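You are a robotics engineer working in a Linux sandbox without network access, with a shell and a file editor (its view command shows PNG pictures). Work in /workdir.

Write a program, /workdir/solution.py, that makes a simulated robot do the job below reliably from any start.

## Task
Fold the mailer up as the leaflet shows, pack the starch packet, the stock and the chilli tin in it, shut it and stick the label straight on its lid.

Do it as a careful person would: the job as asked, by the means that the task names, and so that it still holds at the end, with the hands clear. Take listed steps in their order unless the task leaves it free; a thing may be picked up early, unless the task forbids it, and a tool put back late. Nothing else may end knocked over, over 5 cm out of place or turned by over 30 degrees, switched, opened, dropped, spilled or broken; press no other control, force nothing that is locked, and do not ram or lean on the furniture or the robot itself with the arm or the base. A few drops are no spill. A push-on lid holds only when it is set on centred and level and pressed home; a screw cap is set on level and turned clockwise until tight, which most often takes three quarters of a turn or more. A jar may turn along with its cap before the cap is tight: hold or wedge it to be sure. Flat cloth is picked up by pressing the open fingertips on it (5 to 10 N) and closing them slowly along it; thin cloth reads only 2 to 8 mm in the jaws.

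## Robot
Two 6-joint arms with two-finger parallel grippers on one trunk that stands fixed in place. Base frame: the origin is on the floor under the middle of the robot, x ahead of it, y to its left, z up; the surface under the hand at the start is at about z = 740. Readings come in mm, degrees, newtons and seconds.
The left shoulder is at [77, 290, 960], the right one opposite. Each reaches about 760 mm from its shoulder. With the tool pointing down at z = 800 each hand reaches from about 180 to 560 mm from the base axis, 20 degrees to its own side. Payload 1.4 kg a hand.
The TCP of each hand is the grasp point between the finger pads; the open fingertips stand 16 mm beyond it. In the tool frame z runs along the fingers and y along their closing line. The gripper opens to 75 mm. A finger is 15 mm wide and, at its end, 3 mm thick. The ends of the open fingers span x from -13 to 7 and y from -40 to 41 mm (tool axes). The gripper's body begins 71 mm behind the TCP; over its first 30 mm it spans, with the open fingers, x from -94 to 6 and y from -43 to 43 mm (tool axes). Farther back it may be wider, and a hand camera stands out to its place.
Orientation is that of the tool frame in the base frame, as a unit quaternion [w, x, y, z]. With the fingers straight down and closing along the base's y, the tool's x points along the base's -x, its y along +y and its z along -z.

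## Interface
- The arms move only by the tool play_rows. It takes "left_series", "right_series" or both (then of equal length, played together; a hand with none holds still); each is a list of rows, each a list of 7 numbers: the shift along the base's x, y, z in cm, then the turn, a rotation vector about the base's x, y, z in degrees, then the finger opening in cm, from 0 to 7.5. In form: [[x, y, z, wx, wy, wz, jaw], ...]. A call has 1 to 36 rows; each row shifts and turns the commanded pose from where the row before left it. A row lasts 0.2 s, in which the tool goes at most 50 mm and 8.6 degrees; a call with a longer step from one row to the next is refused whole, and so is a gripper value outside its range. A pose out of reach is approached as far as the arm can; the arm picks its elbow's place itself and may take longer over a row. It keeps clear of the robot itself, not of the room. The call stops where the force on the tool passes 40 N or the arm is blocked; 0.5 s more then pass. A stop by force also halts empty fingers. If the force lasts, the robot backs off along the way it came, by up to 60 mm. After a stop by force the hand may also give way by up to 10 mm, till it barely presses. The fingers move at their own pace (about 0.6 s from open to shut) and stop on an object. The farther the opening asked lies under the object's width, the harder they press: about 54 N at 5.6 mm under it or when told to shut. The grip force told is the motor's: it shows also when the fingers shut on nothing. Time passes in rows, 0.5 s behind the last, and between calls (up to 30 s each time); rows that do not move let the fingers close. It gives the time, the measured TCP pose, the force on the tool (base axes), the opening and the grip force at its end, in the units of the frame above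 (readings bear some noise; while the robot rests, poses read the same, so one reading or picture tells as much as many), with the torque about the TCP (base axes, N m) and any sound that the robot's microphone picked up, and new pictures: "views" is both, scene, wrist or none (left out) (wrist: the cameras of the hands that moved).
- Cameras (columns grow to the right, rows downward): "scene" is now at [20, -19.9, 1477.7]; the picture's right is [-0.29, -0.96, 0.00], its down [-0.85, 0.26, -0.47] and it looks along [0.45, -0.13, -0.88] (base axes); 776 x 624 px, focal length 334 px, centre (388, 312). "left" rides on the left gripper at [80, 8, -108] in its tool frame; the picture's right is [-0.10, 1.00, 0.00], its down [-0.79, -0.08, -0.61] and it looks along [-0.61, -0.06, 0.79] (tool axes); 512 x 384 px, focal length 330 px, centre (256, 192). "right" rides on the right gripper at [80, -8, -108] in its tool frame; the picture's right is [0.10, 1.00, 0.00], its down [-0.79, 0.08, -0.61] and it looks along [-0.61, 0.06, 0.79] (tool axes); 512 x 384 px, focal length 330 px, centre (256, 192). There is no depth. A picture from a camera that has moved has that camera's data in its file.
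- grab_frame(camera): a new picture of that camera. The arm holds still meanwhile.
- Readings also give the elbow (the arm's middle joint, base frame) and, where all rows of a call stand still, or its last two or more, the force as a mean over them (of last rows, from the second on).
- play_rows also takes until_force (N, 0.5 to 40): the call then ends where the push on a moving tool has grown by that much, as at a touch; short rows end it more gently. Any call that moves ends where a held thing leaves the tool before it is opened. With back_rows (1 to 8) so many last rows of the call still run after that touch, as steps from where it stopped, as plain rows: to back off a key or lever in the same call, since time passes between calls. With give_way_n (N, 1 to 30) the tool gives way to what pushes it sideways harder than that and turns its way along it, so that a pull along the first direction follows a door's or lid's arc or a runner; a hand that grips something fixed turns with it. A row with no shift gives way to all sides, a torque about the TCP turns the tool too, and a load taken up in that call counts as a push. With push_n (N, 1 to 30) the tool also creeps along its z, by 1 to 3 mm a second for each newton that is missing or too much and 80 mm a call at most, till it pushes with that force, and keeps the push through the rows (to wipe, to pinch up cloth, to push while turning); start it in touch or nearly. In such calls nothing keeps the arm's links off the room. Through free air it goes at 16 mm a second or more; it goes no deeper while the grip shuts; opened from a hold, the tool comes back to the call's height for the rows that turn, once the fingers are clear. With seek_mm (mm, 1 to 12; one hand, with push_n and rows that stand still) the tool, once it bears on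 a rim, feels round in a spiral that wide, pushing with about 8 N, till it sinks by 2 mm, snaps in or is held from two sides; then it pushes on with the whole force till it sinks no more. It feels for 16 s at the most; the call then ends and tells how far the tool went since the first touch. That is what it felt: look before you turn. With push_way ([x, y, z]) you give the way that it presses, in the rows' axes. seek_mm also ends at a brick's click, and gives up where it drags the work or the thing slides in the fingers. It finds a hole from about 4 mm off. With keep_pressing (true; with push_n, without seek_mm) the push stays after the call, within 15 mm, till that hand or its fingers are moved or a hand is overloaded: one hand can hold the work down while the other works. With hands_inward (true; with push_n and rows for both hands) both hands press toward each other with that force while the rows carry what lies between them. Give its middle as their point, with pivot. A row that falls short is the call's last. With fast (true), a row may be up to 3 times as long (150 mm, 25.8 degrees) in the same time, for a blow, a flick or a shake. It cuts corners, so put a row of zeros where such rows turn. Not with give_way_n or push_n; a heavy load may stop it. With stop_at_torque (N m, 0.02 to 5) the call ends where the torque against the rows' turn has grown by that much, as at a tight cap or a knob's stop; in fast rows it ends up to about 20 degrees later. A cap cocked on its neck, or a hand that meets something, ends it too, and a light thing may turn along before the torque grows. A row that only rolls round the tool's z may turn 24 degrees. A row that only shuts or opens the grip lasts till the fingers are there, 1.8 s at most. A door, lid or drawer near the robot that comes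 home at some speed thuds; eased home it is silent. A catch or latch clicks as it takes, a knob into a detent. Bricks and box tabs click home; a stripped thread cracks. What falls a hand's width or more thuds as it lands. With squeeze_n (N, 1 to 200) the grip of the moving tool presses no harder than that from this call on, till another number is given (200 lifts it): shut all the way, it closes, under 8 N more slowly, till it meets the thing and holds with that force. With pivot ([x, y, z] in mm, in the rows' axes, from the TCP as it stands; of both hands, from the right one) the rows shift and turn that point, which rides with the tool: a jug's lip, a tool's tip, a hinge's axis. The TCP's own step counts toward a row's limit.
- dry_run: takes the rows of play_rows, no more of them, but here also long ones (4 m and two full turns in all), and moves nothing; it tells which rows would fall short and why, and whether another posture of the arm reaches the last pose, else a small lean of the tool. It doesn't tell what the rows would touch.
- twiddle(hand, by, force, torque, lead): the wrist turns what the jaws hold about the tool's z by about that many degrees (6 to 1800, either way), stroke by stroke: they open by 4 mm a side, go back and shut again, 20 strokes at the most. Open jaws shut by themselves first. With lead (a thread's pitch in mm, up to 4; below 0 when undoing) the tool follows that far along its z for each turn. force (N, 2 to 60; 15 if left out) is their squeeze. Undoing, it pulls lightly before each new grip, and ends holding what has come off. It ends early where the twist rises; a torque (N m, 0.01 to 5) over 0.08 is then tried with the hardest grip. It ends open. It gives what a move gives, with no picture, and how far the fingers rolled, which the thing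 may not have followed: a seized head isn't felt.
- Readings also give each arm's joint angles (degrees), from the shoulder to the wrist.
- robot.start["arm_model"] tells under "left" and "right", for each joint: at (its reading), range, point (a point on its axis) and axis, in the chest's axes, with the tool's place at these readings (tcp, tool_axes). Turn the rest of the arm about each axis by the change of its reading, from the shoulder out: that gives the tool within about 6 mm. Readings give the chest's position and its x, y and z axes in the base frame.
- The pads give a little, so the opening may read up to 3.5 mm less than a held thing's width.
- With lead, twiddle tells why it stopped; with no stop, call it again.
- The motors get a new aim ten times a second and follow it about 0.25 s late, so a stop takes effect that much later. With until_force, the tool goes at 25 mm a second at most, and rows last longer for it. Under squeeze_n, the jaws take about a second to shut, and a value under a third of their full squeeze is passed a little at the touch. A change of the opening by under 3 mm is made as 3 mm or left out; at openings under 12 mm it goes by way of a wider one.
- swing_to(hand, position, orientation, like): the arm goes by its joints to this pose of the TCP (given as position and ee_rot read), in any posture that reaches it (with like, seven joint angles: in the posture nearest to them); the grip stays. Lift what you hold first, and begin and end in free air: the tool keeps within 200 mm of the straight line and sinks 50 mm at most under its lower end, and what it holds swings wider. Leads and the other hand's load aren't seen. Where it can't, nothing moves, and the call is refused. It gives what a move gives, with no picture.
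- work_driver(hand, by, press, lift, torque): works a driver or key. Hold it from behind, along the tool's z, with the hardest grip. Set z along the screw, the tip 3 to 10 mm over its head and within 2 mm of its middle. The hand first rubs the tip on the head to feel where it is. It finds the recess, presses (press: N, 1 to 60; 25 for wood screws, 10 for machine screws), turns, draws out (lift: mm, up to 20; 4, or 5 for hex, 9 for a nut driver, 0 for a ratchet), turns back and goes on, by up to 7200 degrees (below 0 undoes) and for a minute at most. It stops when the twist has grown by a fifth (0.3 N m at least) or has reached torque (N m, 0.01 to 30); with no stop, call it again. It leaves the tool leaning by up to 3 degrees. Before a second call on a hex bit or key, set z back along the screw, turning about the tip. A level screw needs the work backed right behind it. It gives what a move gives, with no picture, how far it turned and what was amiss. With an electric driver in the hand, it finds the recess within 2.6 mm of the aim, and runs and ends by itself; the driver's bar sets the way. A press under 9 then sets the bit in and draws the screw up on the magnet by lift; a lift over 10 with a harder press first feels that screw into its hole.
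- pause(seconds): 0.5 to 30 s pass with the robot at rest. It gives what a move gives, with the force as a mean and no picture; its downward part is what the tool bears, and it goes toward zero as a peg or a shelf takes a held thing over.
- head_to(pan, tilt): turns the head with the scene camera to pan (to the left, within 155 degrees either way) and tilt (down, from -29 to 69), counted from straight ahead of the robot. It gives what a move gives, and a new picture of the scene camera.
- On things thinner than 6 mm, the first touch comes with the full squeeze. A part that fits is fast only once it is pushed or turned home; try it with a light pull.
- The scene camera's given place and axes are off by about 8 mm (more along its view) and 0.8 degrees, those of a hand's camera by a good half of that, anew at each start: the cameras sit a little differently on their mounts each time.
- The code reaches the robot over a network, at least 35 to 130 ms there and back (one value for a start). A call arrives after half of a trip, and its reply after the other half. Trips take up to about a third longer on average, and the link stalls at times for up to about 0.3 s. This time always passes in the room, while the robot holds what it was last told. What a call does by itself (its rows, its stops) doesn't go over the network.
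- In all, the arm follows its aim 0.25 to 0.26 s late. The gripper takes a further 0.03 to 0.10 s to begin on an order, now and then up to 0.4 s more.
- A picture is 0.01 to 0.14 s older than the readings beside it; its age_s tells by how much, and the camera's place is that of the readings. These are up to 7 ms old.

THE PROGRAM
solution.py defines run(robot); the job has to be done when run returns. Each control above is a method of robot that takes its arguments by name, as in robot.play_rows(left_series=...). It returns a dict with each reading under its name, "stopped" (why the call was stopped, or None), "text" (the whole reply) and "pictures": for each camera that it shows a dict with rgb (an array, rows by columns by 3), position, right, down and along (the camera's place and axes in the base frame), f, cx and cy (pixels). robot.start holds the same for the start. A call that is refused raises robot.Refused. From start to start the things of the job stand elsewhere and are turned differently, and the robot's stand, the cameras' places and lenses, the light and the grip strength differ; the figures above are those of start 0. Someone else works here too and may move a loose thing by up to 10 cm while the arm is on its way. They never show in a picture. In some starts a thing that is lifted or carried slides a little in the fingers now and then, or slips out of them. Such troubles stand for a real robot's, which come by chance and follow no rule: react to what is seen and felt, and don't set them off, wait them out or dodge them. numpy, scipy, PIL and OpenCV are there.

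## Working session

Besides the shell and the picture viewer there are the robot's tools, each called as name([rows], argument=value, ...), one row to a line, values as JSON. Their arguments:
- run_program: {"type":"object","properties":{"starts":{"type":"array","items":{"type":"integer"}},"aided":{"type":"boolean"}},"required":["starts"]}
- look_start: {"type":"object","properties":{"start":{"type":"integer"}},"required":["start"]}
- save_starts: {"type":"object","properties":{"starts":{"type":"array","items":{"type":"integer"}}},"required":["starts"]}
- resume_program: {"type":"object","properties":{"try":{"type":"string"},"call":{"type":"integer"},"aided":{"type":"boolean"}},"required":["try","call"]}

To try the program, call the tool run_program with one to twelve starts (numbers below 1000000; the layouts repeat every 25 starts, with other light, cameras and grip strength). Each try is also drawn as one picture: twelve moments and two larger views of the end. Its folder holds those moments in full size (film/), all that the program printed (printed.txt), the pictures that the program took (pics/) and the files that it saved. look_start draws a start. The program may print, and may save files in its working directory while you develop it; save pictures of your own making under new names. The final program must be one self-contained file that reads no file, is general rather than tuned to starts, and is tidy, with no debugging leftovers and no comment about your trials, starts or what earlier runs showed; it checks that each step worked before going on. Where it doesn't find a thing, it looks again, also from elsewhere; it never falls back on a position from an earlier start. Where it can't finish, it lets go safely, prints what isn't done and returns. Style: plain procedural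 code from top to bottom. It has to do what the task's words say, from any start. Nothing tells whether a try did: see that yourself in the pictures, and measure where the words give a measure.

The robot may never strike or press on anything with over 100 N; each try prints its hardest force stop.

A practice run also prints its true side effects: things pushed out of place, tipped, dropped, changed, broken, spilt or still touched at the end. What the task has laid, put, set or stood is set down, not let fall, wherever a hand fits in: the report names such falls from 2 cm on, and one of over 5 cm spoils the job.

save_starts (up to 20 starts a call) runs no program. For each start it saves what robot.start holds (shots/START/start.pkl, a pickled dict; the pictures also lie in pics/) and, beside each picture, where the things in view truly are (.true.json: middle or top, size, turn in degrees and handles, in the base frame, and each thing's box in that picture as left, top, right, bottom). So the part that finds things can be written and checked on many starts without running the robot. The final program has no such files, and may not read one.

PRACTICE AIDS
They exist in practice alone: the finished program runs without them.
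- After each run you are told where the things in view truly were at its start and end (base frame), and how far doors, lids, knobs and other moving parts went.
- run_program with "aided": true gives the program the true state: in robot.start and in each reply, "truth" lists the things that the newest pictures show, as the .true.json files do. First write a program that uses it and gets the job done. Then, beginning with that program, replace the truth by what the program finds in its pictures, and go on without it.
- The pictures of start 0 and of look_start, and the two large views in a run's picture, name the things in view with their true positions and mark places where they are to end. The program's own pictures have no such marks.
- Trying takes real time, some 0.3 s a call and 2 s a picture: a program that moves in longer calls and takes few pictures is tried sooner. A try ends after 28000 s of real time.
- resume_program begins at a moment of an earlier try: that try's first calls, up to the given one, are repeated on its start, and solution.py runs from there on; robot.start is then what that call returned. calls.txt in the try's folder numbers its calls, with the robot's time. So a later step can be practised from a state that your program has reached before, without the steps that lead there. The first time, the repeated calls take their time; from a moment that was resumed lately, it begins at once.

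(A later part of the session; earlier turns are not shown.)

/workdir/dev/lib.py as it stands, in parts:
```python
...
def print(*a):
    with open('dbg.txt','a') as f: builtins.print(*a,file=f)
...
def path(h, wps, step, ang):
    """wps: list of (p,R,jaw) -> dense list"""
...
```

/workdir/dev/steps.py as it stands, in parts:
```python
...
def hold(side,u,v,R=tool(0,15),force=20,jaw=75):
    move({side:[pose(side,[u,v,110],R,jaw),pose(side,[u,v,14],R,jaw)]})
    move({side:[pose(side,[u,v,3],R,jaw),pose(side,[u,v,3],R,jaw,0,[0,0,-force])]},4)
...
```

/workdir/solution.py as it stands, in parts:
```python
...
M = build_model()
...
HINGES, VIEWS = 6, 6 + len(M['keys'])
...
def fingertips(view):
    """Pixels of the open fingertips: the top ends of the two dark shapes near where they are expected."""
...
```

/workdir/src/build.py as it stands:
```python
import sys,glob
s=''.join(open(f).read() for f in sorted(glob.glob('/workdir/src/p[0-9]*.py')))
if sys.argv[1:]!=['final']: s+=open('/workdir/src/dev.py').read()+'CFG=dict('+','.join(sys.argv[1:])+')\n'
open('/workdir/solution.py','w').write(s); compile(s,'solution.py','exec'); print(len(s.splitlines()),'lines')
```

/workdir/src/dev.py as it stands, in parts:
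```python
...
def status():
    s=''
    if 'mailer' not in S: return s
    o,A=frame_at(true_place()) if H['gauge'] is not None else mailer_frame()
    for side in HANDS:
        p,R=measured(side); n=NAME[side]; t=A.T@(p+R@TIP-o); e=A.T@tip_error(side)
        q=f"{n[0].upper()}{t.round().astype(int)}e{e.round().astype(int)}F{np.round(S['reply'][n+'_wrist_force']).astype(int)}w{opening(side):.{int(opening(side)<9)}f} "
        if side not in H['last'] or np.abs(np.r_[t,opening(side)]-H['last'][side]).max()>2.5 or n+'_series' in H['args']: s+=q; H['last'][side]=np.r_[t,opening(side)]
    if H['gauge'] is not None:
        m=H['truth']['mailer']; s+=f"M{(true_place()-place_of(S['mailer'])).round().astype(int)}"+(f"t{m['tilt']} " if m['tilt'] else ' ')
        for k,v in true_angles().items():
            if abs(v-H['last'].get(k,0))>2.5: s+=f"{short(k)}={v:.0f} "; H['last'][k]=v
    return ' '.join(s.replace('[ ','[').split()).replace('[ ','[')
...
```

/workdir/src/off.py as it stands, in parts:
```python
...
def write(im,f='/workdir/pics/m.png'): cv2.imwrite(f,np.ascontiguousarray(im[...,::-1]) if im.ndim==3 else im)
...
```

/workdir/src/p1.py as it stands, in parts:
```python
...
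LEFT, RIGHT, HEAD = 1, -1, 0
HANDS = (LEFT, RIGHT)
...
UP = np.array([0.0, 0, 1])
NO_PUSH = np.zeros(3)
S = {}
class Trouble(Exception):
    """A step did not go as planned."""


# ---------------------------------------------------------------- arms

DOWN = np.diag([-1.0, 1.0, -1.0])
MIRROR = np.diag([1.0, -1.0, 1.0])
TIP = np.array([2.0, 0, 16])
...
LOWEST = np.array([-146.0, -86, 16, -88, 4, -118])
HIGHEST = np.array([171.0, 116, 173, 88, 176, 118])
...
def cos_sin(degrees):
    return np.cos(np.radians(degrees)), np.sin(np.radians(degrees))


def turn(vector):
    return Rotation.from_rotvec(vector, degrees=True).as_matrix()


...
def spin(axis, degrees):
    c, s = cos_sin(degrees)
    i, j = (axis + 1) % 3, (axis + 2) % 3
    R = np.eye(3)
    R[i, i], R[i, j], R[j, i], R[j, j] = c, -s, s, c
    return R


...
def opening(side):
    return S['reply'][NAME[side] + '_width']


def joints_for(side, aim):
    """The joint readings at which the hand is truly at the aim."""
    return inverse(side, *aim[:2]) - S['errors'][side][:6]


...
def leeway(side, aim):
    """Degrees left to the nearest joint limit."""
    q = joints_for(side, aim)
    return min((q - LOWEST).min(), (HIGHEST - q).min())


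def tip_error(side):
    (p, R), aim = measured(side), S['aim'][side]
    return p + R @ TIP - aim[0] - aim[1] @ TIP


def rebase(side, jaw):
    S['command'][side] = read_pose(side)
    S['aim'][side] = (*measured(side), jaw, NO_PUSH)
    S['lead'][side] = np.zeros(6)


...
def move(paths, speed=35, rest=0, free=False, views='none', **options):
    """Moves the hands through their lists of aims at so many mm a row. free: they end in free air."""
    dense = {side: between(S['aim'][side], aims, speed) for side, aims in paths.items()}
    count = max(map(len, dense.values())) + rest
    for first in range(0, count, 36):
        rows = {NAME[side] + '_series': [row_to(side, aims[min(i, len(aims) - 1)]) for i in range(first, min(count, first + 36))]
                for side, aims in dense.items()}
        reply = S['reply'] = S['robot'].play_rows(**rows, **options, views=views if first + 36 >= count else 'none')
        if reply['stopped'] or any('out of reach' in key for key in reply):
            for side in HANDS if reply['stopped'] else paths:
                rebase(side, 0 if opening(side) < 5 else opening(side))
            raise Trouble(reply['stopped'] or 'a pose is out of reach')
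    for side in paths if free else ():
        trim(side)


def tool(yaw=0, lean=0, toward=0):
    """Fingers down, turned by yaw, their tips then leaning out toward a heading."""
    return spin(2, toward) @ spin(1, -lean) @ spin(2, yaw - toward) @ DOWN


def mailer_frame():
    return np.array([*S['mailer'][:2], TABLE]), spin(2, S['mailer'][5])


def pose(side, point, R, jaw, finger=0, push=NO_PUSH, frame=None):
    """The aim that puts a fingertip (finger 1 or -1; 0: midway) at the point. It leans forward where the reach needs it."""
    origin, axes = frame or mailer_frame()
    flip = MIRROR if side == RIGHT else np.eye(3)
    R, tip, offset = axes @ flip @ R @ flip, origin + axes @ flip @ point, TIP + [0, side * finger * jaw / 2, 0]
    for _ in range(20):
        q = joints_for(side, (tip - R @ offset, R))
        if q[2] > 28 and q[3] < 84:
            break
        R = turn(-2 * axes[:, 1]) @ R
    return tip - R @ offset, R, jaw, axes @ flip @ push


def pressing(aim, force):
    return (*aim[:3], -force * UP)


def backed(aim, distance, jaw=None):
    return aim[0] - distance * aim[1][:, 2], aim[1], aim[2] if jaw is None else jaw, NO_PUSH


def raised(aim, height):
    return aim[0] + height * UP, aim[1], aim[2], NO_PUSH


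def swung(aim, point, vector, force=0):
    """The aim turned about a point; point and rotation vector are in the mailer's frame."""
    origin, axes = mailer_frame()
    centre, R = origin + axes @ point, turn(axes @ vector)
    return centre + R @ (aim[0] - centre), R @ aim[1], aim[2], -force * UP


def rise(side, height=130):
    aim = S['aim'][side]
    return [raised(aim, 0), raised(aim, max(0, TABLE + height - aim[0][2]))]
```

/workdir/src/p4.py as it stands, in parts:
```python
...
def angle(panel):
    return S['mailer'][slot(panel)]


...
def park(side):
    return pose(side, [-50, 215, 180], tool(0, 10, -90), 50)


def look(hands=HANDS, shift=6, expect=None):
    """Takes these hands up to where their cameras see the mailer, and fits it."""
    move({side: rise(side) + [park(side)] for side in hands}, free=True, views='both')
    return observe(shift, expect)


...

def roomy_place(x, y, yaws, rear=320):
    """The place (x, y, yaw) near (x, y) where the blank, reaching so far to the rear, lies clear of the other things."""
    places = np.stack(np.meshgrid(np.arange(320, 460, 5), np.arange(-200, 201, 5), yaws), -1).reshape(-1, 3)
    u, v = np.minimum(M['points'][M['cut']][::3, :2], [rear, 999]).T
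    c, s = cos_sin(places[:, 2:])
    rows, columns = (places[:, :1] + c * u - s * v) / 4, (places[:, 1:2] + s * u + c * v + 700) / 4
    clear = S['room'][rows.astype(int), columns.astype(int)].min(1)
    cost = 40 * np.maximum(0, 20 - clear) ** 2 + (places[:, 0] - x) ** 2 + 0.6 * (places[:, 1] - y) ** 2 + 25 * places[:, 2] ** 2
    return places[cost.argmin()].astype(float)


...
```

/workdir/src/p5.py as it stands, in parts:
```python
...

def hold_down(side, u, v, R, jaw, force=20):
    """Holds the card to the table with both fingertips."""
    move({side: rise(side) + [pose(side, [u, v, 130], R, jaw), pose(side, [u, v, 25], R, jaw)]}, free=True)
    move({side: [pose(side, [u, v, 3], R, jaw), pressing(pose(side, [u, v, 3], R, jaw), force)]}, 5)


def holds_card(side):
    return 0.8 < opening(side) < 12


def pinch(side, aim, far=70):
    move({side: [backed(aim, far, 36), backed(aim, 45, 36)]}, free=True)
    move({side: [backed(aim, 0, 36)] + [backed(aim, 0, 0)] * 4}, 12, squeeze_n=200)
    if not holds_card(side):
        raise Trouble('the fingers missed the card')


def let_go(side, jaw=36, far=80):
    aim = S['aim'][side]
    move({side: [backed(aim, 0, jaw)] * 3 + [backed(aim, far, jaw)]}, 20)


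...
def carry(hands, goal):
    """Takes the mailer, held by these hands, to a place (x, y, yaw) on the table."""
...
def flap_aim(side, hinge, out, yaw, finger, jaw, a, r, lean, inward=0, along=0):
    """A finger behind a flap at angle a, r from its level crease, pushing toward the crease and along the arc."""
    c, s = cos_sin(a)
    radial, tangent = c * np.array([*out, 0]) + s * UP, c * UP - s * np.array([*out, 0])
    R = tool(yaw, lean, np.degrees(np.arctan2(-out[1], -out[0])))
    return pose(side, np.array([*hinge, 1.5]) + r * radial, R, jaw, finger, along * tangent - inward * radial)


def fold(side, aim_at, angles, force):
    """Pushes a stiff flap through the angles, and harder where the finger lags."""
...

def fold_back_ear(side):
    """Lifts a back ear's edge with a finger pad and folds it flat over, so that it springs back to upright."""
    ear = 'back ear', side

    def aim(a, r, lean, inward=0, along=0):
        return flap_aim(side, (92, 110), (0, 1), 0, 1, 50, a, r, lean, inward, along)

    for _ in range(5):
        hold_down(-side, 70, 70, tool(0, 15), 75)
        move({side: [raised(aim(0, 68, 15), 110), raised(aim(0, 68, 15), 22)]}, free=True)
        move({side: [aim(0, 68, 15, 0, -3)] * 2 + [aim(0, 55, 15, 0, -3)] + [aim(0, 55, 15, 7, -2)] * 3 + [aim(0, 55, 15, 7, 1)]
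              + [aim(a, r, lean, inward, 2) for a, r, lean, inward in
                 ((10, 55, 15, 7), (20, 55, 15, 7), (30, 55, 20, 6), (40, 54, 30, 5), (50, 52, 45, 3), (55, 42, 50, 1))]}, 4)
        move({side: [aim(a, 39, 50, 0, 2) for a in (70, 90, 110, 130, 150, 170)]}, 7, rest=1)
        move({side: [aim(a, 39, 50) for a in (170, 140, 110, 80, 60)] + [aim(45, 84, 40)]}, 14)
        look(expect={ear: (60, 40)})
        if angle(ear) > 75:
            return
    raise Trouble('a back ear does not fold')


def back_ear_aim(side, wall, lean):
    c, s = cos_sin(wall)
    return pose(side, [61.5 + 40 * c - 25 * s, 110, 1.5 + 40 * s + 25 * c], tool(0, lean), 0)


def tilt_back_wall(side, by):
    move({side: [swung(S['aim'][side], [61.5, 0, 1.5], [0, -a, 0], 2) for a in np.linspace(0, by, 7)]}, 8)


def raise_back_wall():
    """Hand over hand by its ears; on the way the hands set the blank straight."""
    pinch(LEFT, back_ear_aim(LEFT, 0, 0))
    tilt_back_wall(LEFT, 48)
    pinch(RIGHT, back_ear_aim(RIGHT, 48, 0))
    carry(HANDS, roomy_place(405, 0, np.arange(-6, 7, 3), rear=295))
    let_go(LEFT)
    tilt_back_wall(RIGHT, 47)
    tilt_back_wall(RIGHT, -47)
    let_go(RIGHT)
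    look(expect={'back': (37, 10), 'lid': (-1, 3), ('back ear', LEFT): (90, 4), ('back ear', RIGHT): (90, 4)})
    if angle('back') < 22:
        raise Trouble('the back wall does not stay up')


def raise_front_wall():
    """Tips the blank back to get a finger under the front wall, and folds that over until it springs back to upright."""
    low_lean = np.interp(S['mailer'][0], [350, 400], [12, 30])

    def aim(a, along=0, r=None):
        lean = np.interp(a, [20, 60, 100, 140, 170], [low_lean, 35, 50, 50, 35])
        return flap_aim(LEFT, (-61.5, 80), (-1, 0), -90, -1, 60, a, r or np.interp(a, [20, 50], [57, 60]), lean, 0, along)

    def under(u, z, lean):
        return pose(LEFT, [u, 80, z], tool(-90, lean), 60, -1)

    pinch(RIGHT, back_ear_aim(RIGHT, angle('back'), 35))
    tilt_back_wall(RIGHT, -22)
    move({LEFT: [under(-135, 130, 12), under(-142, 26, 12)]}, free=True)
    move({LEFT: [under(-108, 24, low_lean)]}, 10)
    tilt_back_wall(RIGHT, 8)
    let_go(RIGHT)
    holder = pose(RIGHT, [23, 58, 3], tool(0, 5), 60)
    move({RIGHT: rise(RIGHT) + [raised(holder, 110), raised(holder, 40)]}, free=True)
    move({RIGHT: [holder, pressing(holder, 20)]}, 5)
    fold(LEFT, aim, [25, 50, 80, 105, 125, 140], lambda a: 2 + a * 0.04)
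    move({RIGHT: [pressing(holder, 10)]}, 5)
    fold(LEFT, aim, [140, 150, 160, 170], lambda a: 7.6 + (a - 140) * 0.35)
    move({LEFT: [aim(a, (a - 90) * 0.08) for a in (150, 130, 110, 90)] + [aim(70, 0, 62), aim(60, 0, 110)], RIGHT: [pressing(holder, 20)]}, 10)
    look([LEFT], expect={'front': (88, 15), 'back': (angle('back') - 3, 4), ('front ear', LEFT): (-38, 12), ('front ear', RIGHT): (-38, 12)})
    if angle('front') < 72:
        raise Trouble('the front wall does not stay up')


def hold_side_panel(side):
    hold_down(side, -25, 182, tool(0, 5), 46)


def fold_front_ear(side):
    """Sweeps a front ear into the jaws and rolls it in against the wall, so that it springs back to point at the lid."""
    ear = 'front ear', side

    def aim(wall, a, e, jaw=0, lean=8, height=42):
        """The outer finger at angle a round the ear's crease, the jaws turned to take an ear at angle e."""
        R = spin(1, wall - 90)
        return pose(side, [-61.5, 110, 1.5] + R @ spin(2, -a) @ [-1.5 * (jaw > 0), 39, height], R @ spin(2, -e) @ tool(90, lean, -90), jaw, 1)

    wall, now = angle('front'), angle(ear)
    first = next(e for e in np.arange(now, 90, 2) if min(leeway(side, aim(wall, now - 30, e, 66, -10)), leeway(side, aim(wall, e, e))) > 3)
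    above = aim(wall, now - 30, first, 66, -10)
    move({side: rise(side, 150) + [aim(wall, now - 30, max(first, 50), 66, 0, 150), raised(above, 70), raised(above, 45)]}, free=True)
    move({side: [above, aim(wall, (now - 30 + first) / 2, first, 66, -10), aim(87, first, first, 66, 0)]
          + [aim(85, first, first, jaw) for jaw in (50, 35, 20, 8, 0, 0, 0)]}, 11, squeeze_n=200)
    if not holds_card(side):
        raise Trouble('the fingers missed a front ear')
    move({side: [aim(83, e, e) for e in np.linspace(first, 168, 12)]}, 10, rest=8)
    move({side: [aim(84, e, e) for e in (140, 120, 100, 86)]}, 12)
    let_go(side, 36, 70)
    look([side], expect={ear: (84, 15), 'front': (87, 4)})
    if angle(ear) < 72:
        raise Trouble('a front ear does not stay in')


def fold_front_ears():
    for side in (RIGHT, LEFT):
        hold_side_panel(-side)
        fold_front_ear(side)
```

```bash
cd /workdir; grep -E "^ *#?1(2[89]|3[0-6]) |heard" runs/041_start2/dbg.txt | sed -E 's/(FW|LBE|LFE|LIW|LOW|LWT|RLW|LLW|TF|L|RFE)=[-0-9?]+ ?//g' | cut -c1-170; grep -E "^ *#?1(0[6-9]|1[0-3]) |heard" runs/037_start2/dbg.txt | sed -E 's/(FW|RBE|LFE|RIW|ROW|RWT|RLW|LLW|TF|L|RFE)=[-0-9?]+ ?//g' | cut -c1-170; cat shots/0/pics/*scene.true.json | head -c 400; ls shots/0/pics
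```

```text
#128 (15, 30, 48, 58, 64, 1, 52, 2) L[-10 117 37]e[ 0 -1 -3]F[-4 2 11]w9 R[ -19 -204 136]e[ 1 -1 0]F[ 0 -2 1]w64 M[415 -12 772]-94,16 BW=88 RBE=80? RIW=8 ROW=29 RWT=9
#129 (0, 55, 78, 55, 64, 1, 52, 2) L[ -9 107 37]e[ 1 -1 -3]F[-2 2 13]w9 R[ -20 -188 92]e[0 1 0]F[ 1 -2 2]w64 M[414 -16 742]-94,0 BW=88? RBE=80? RIW=7 ROW=59 RWT=8
#130 upright L[ -9 107 37]e[ 1 -1 -3]F[-2 1 12]w9 R[ -19 -116 106]e[ 1 -1 2]F[ 0 -2 2]w64 M[414 -16 741]-94,0 BW=88? RBE=80? RIW=8 ROW=90 RWT=9
#131 over L[ -9 107 37]e[ 1 -1 -3]F[-1 2 13]w9 R[-21 -87 71]e[-1 -2 -3]F[-2 0 2]w61 M[414 -16 741]-94,0 BW=88? RBE=80? RIW=12 ROW=90 RWT=78
#132 down L[ -9 107 37]e[ 1 -1 -3]F[-2 0 13]w9 R[ -20 -104 30]e[ 0 -8 -2]F[1 2 3]w35 M[414 -16 741]-94,0 BW=88? RBE=80? RIW=60 ROW=89 RWT=98
#133 shut L[ -8 107 37]e[ 1 -1 -3]F[-2 0 12]w9 R[ -19 -107 28]e[ 1 -2 4]F[-2 -2 7]w9 M[415 -16 741]-94,0 BW=88? RBE=80? RIW=109 ROW=90 RWT=72
#134 loose L[-10 106 37]e[ 1 -1 -3]F[-1 0 12]w9 R[ 25 -109 31]e[3 0 3]F[-1 0 2]w18 M[415 -16 741]-94,0 BW=88 RBE=80? RIW=101 ROW=90 RWT=78
   #135 >> heard click, click
#135 12N L[ -9 106 37]e[ 1 -1 -3]F[ 0 1 12]w9 R[ 23 -111 14]e[ 1 -1 2]F[ 0 1 18]w15 M[415 -16 741]-94,0 BW=88 RBE=80? RIW=88 ROW=90 RWT=92
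#136 squeezed L[ -9 106 37]e[ 1 -1 -3]F[-1 1 13]w9 R[ 22 -110 14]e[0 0 2]F[-1 -1 18]w9 M[415 -16 741]-94,0 BW=88 RBE=80? RIW=88 ROW=90 RWT=92
#108  L[ 20 106 18]e[-2 -3 6]F[-2 1 22]w13 R[ 36 -110 39]e[ 1 2 -3]F[-2 -2 13]w2 M[415 -17 741]-93,0 BW=90 LBE=91? LIW=110 LOW=90 LWT=69 
#109  L[ 20 105 18]e[-2 -4 6]F[-2 2 21]w10 R[ 36 -110 39]e[ 1 2 -3]F[-2 -2 14]w2 M[415 -17 741]-93,0 BW=90 LBE=91? LIW=110 LOW=90 LWT=69 
#110  L[ 20 105 17]e[-2 -4 5]F[-2 3 20]w9 R[ 36 -110 39]e[ 1 2 -3]F[-2 -2 14]w2 M[415 -17 741]-93,0 BW=90 LBE=91? LIW=108 LOW=90 LWT=72 
#111  L[ 20 105 17]e[-2 -4 5]F[-2 2 20]w9 R[ 36 -110 39]e[ 1 2 -3]F[-2 -1 14]w2 M[415 -17 741]-93,0 BW=90 LBE=91? LIW=107 LOW=90 LWT=74 
   #112 >> heard click, click
#112  L[ 21 106 15]e[-1 -4 3]F[-1 0 19]w13 R[ 36 -109 39]e[ 1 2 -3]F[-2 -1 14]w2 M[415 -17 741]-93,0 BW=90 LBE=91? LIW=89 LOW=90 LWT=92 
#113  L[ 21 107 16]e[-1 -3 4]F[-1 2 20]w9 R[ 36 -110 39]e[ 1 2 -3]F[-2 0 14]w2 M[415 -17 741]-93,0 BW=90 LBE=91? LIW=89 LOW=90 LWT=92 
{"time_s": 0.0, "things": [{"name": "mailer", "centre": [338.0, -129.0, 741.0], "size": [226.0, 123.0, 3.0], "yaw": -72.0, "tilt": 0, "foot_top_z": [740.0, 743.0], "box": [341, 292, 447, 377]}, {"name": "starch packet", "centre": [336.0, 230.0, 754.0], "size": [100.0, 52.0, 20.0], "yaw": -79.0, "tilt": 0, "foot_top_z": [744.0, 764.0], "box": [216, 350, 269, 392]}, {"name": "mailer inside", "top": 000_left.json
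000_left.png
000_left.true.json
000_right.json
000_right.png
000_right.true.json
000_scene.json
000_scene.png
000_scene.true.json
```

View /workdir/start0/pics/000_scene.png

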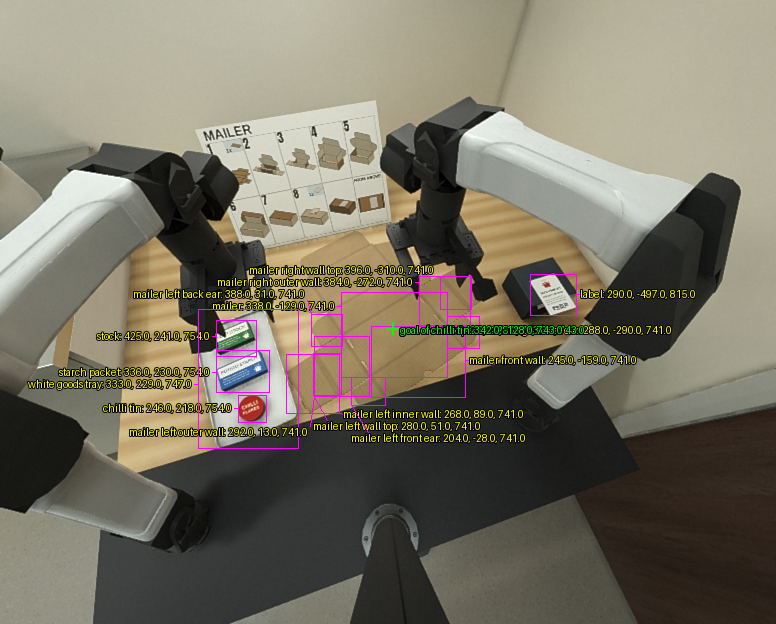

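```bash
cd /workdir; python3 - <<'E'
import re
p=open('src/p1.py').read()
p=p.replace('''def tip_error(side):''','''def within_reach(side, aim, offset=TIP, margin=1):
    """The aim, leaned forward about its fingertip as far as elbow and wrist need it."""
    R, tip, axis = aim[1], aim[0] + aim[1] @ offset, mailer_frame()[1][:, 1]
    for _ in range(30):
        q = joints_for(side, (tip - R @ offset, R))
        excess = max(LOWEST[2] + 3 * margin - q[2], q[3] + margin - HIGHEST[3])
        if excess <= 0:
            break
        R = turn(-min(2, 0.3 + excess / 3) * axis) @ R
    return tip - R @ offset, R, *aim[2:]


def tip_error(side):''')
p=p.replace('''    q = joints_for(side, aim)
    S['lead'][side] = np.clip''','''    aim = within_reach(side, aim)
    q = joints_for(side, aim)
    S['lead'][side] = np.clip''')
a=p.index("    for _ in range(20):\n        q = joints_for(side, (tip"); b=p.index("def pressing")
p=p[:a]+"    return within_reach(side, (tip - R @ offset, R, jaw, axes @ flip @ push), offset, 4)\n\n\n"+p[b:]
p=p.replace("The aim that puts a fingertip (finger 1 or -1; 0: midway) at the point. It leans forward where the reach needs it.","The aim that puts a fingertip (finger 1 or -1; 0: midway) at the point.")
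p=p.replace("""views=views if first + 36 >= count else 'none')
""","""views=views if first + 36 >= count else 'none')
        S['clicks'] += str(reply.get('heard', '')).count('click')
""")
open('src/p1.py','w').write(p)

p=open('src/p4.py').read()
p=p.replace('''    move({side: rise(side) + [park(side)] for side in hands}, free=True, views='both')
''','''    for side in hands:
        S['holds'].pop(side, None)
    move({side: rise(side) + [park(side)] for side in hands}, free=True, views='both')
''')
p=p.replace('''def roomy_place(x, y, yaws, rear=320):
    """The place (x, y, yaw) near (x, y) where the blank, reaching so far to the rear, lies clear of the other things."""''','''def roomy_place(x, y, yaws, rear=320, wide=270):
    """The place (x, y, yaw) near (x, y) where the mailer, reaching so far to the rear and the sides, is clear of other things."""''')
p=p.replace("np.minimum(M['points'][M['cut']][::3, :2], [rear, 999]).T","np.clip(M['points'][M['cut']][::3, :2], [-wide, -wide], [rear, wide]).T")
open('src/p4.py','w').write(p)

p=open('src/p5.py').read()
a=p.index("def hold_down"); b=p.index("def holds_card")
p=p[:a]+'''def hold(side, force):
    """Presses the mailer to the table where this hand has it."""
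    S['holds'] = {side: pressing(S['aim'][side], force)}
    move({side: [S['holds'][side]]}, 5)


def hold_down(side, u, v, R, jaw, force=20):
    """Holds the card to the table with both fingertips."""
    move({side: rise(side) + [pose(side, [u, v, 130], R, jaw), pose(side, [u, v, 25], R, jaw)]}, free=True)
    move({side: [pose(side, [u, v, 3], R, jaw)]}, 5)
    hold(side, force)


'''+p[b:]
p=p.replace('''    aim = S['aim'][side]
    move({side: [backed(aim, 0, jaw)] * 3''','''    aim = S['aim'][side]
    S['holds'].pop(side, None)
    move({side: [backed(aim, 0, jaw)] * 3''')
a=p.index("def fold_back_ear"); b=p.index("def tilt_back_wall")
p=p[:a]+'''def back_ear_aim(side, wall, lean):
    c, s = cos_sin(wall)
    return pose(side, [61.5 + 40 * c - 25 * s, 110, 1.5 + 40 * s + 25 * c], tool(0, lean), 0)


def fold_back_ear(side):
    """Lifts a back ear's edge with a finger pad and folds it flat over, so that it springs back to upright."""
    ear = 'back ear', side

    def aim(a, r, lean, inward=0, along=0):
        return flap_aim(side, (92, 110), (0, 1), 0, 1, 50, a, r, lean, inward, along)

    if angle(('back ear', -side)) > 70:
        pinch(-side, back_ear_aim(-side, 0, 0))
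        hold(-side, 15)
    else:
        hold_down(-side, 70, 70, tool(0, 15), 75)
    move({side: [raised(aim(0, 68, 15), 110), raised(aim(0, 68, 15), 22)]}, free=True)
    move({side: [aim(0, 68, 15, 0, -3)] * 2}, 4)
    move({side: [aim(0, 55, 15, 0, -3), aim(0, 55, 15, 7, -2)]}, 4)
    move({side: [aim(0, 55, 15, 7, 1), aim(10, 55, 15, 7, 2)]}, 4)
    move({side: [aim(20, 55, 15, 7, 2)]}, 4)
    move({side: [aim(a, r, lean, inward, 2) for a, r, lean, inward in ((30, 55, 20, 6), (40, 54, 30, 5), (50, 52, 45, 3), (55, 42, 50, 1))]}, 4)
    move({side: [aim(a, 39, 50, 0, 2) for a in (70, 90, 110, 130, 150, 170)]}, 7, rest=1)
    move({side: [aim(a, 39, 50) for a in (170, 140, 110, 80, 60)] + [aim(45, 84, 40)]}, 14)
    if holds_card(-side):
        let_go(-side)
    look(expect={ear: (60, 40)})
    require(angle(ear) > 75, 'a back ear does not fold')


'''+p[b:]
a=p.index("def raise_front_wall"); b=p.index("def hold_side_panel")
p=p[:a]+'''def raise_front_wall():
    """Tips the blank back to get a finger under the front wall, and folds that over until it springs back to upright."""
    def aim(a, along=0, r=None):
        lean = np.interp(a, [45, 100, 140, 170], [45, 50, 50, 35])
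        return flap_aim(LEFT, (-61.5, 90), (-1, 0), -90, -1, 60, a, r or np.interp(a, [45, 90], [46, 60]), lean, 0, along)

    def under(u, z):
        return pose(LEFT, [u, 90, z], tool(-90, 45), 60, -1)

    pinch(RIGHT, back_ear_aim(RIGHT, angle('back'), 35))
    tilt_back_wall(RIGHT, -22)
    move({LEFT: [under(-175, 120), under(-160, 75)]}, free=True)
    move({LEFT: [under(-115, 32), aim(42)]}, 12)
    tilt_back_wall(RIGHT, 6)
    let_go(RIGHT)
    holder = pose(RIGHT, [23, 58, 3], tool(0, 5), 44)
    move({RIGHT: rise(RIGHT) + [raised(holder, 100), raised(holder, 40)]}, free=True)
    move({RIGHT: [raised(holder, 10)]}, 6)
    move({RIGHT: [pressing(holder, force) for force in np.linspace(2, 24, 12)], LEFT: [aim(42, force) for force in np.linspace(0, 4.5, 12)]}, 10)
    hold(RIGHT, 24)
    fold(LEFT, aim, [42, 60, 85, 105, 125, 140], lambda a: 3 + a * 0.033)
    hold(RIGHT, 10)
    fold(LEFT, aim, [140, 150, 160, 170], lambda a: 7.6 + (a - 140) * 0.35)
    move({LEFT: [aim(a, (a - 90) * 0.08) for a in (150, 130, 110, 90)] + [aim(70, 0, 62), aim(60, 0, 110)], RIGHT: [pressing(holder, 20)]}, 10)
    look([LEFT], expect={'front': (65, 35), 'back': (angle('back') - 3, 4), ('front ear', LEFT): (-25, 20), ('front ear', RIGHT): (-25, 20)})
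    require(angle('front') > 72, 'the front wall does not stay up')


'''+p[b:]
p=p.replace('''    wall, now = angle('front'), angle(ear)
''','''    if -side not in S['holds']:
        hold_down(-side, -25, 182, tool(0, 5), 46)
    wall, now = angle('front'), angle(ear)
''')
a=p.index("def hold_side_panel"); b=p.index("def fold_front_ear(")
p=p[:a]+p[b:]
p=p[:p.index("def fold_front_ears")].rstrip()+'\n'
p=re.sub(r"    if not holds_card\(side\):\n        raise Trouble\((.*)\)",r"    require(holds_card(side), \1)",p)
p=p.replace("""    if angle(ear) < 72:
        raise Trouble('a front ear does not stay in')""","    require(angle(ear) > 72, 'a front ear does not stay in')")
p=p.replace("""    if angle('back') < 22:
        raise Trouble('the back wall does not stay up')""","    require(angle('back') > 22, 'the back wall does not stay up')")
p=p.replace("expect={ear: (84, 15), 'front': (87, 4)}","expect={ear: (60, 40), 'front': (87, 4)}")
open('src/p5.py','w').write(p)
p=open('src/p1.py').read()
p=p.replace('''    """A step did not go as planned."""
''','''    """A step did not go as planned."""


def require(condition, complaint):
    if not condition:
        raise Trouble(complaint)
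''')
open('src/p1.py','w').write(p)
E
cat > src/p6.py <<'E'


# ---------------------------------------------------------------- side walls

def hold_back_wall():
    """The right hand stands the back wall upright by its ear; the left one hands it over."""
    pinch(LEFT, back_ear_aim(LEFT, angle('back'), 15), 65)
    tilt_back_wall(LEFT, 54 - angle('back'))
    S['holds'].clear()
    move({RIGHT: rise(RIGHT)})
    pinch(RIGHT, back_ear_aim(RIGHT, 54, 6), 65)
    let_go(LEFT)
    move({LEFT: rise(LEFT, 170) + [park(LEFT)]})
    tilt_back_wall(RIGHT, 39)
    hold(RIGHT, 15)
    look([LEFT], expect={'back': (90, 6)})


def hold_side_wall(side):
    def aim(z, jaw):
        return pose(side, [-10, 109.5, z], tool(0, 22), jaw)

    move({side: rise(side, 170) + [aim(170, 44), aim(110, 44)]}, free=True)
    move({side: [aim(40, 44)] + [aim(40, 0)] * 4}, 15, squeeze_n=200)
    require(6 < opening(side) < 16, 'the fingers missed a side wall')
    hold(side, 12)


def fork(side, v, z, lean, jaw, push=NO_PUSH):
    """Open jaws leaning in from the side, the inner fingertip at (v, z)."""
    return pose(side, [-20, v, z], spin(0, -lean) @ tool(0, 22), jaw, -1, push)


def side_wall_aim(side, tilt, outer, inner, lean, jaw, force, gap=2):
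    """The fork behind the inner wall; inner is that wall's angle to the base, and the box is tilted on its far edge."""
    point = np.array([0, 226, 1.5]) + spin(0, outer) @ [0, 73, 0] + spin(0, (outer + inner) / 2) @ [0, 7, 0] + spin(0, inner) @ [0, 52, -gap]
    _, v, z = spin(0, tilt) @ point
    return fork(side, v - 113, z, lean, jaw, force * spin(0, inner + tilt)[:, 2])


def roll_side_wall(side):
    """The holding hand tilts the box, the other gets under the side panel and rolls it up, over and down inside."""
    held = S['holds'][-side]

    def tilted(tilt):
        return swung(held, [0, -side * 113, 0], [side * tilt, 0, 0], 12)

    def aims(*stages):
        return [side_wall_aim(side, 0, *stage) for stage in stages]

    move({-side: [tilted(tilt) for tilt in (0, 10, 20, 30)]}, 8)
    move({side: [fork(side, 290, 210, 40, 64), fork(side, 285, 150, 60, 64)]}, free=True)
    stages = np.array([(30, 0, 0, 60, 64, 0, 30), (30, 8, 14, 60, 64, 0.5, 2), (15, 30, 48, 58, 64, 1, 2), (0, 55, 78, 55, 64, 1, 2)])
    move({side: [side_wall_aim(side, *stages[0])]}, 15)
    stages = np.concatenate([np.linspace(a, b, 7)[1:] for a, b in zip(stages, stages[1:])])
    move({side: [side_wall_aim(side, *stage) for stage in stages], -side: [tilted(stage[0]) for stage in stages]}, 20, rest=1)
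    move({side: aims((72, 95, 55, 64, 1.5), (88, 112, 55, 64, 2))}, 8)
    move({side: aims((90, 135, 52, 64, 3), (90, 155, 38, 62, 3), (90, 180, 14, 60, 3))}, 6)
    move({side: aims((90, 200, 0, 56, 3), (90, 220, 0, 48, 3), (90, 240, 0, 35, 3))}, 3)
    move({side: aims((90, 255, 0, 23, 3), (90, 265, 0, 12, 2)) + [fork(side, 105, 24, 0, 0, -3 * UP)]}, 2, rest=3, squeeze_n=25)


def latch_side_wall(side):
    """Presses on the wall's top with the palm, and kneads the wall, until its tabs click into the base."""
    def aim(z, jaw, force=0, u=22, lean=38):
        return pressing(pose(side, [u, 109.5, z], tool(0, lean), jaw), force)

    move({side: [aim(26, 18, 0, -20, 22), aim(28, 18, 0, -20, 22), aim(28, 18)]}, 8)
    move({side: [aim(14, 15), aim(12, 14, 12)]}, 4)
    for force in (12, 12, 16, 20):
        if S['clicks'] < 2:
            move({side: [aim(12, 0, force)] * 5}, squeeze_n=25)
            move({side: [aim(12, 13, force)] * 3})
    move({side: [aim(14, 14)]}, 6)
    let_go(side, 40, 70)


def fold_side_wall(side):
    if -side not in S['holds'] or not 0.8 < opening(-side) < 16:
        hold_back_wall() if side == LEFT else hold_side_wall(LEFT)
    S['clicks'] = 0
    roll_side_wall(side)
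    latch_side_wall(side)
    move({side: rise(side, 170)})
    look([side], expect={('outer', side): (85, 15), ('top', side): (85, 15), ('inner', side): (90, 15)})
    require(S['clicks'] and angle(('outer', side)) > 80, 'a side wall does not lock')
    if side == RIGHT:
        carry([LEFT], roomy_place(368, 0, [0], rear=80, wide=135))
    let_go(-side, 40)
    move({-side: rise(-side, 170)})
    look(expect={'back': (88, 10), 'front': (89, 4)})
    require(angle('back') > 80, 'the back wall falls back')
E
cat > src/p9.py <<'E'


# ---------------------------------------------------------------- the job

STEPS = [('find the blank', survey),
         ('lay the blank straight', align_blank),
         ('fold the left back ear', lambda: fold_back_ear(LEFT)),
         ('fold the right back ear', lambda: fold_back_ear(RIGHT)),
         ('raise the back wall', raise_back_wall),
         ('raise the front wall', raise_front_wall),
         ('fold the right front ear', lambda: fold_front_ear(RIGHT)),
         ('fold the left front ear', lambda: fold_front_ear(LEFT)),
         ('fold the left side wall', lambda: fold_side_wall(LEFT)),
         ('fold the right side wall', lambda: fold_side_wall(RIGHT))]


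def attempt(name, step):
    for left in range(4, -1, -1):
        try:
            return step()
        except Trouble:
            if not left or 'back ear' not in name:
                raise


def begin(robot):
    S.update(robot=robot, reply=robot.start, command={}, aim={}, lead={}, warm={}, holds={}, clicks=0, errors=np.zeros((3, 12)),
             mailer=np.zeros(VIEWS), random=np.random.default_rng(0))
    for side in HANDS:
        rebase(side, opening(side))


def run(robot):
    begin(robot)
    for name, step in STEPS:
        attempt(name, step)
E
python3 src/build.py; python3 - <<'E'
import sys; sys.path.insert(0,'/workdir')
import solution as s, numpy as np
s.S.update(errors=np.zeros((3,12)),mailer=np.zeros(s.VIEWS)); s.S['mailer'][:3]=[400,0,740]
print(s.side_wall_aim(1,30,0,0,60,64,0,30)[0], s.side_wall_aim(1,0,90,180,14,60,3))
E
sed -n '/^def on_inner/,/^def side_lift/p' dev/steps.py; sed -i "s/if 'mailer' not in S: return s/if not S['mailer'][0]: return s/" src/dev.py; python3 src/build.py
```

```text
1091 lines
[375.9 240.8 874.4] (array([375.9,  88.9, 829.3]), array([[-0.9,  0. ,  0.4],
       [-0.1,  1. , -0.2],
       [-0.4, -0.2, -0.9]]), 60, array([ 0., -0., -3.]))
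def on_inner(outer,inner,r):
    c,s=cos_sin(outer); c2,s2=cos_sin((outer+inner)/2); c3,s3=cos_sin(inner)
    return 113+73*c+7*c2+r*c3,1.5+73*s+7*s2+r*s3
def side_lift(side):
1091 lines
```

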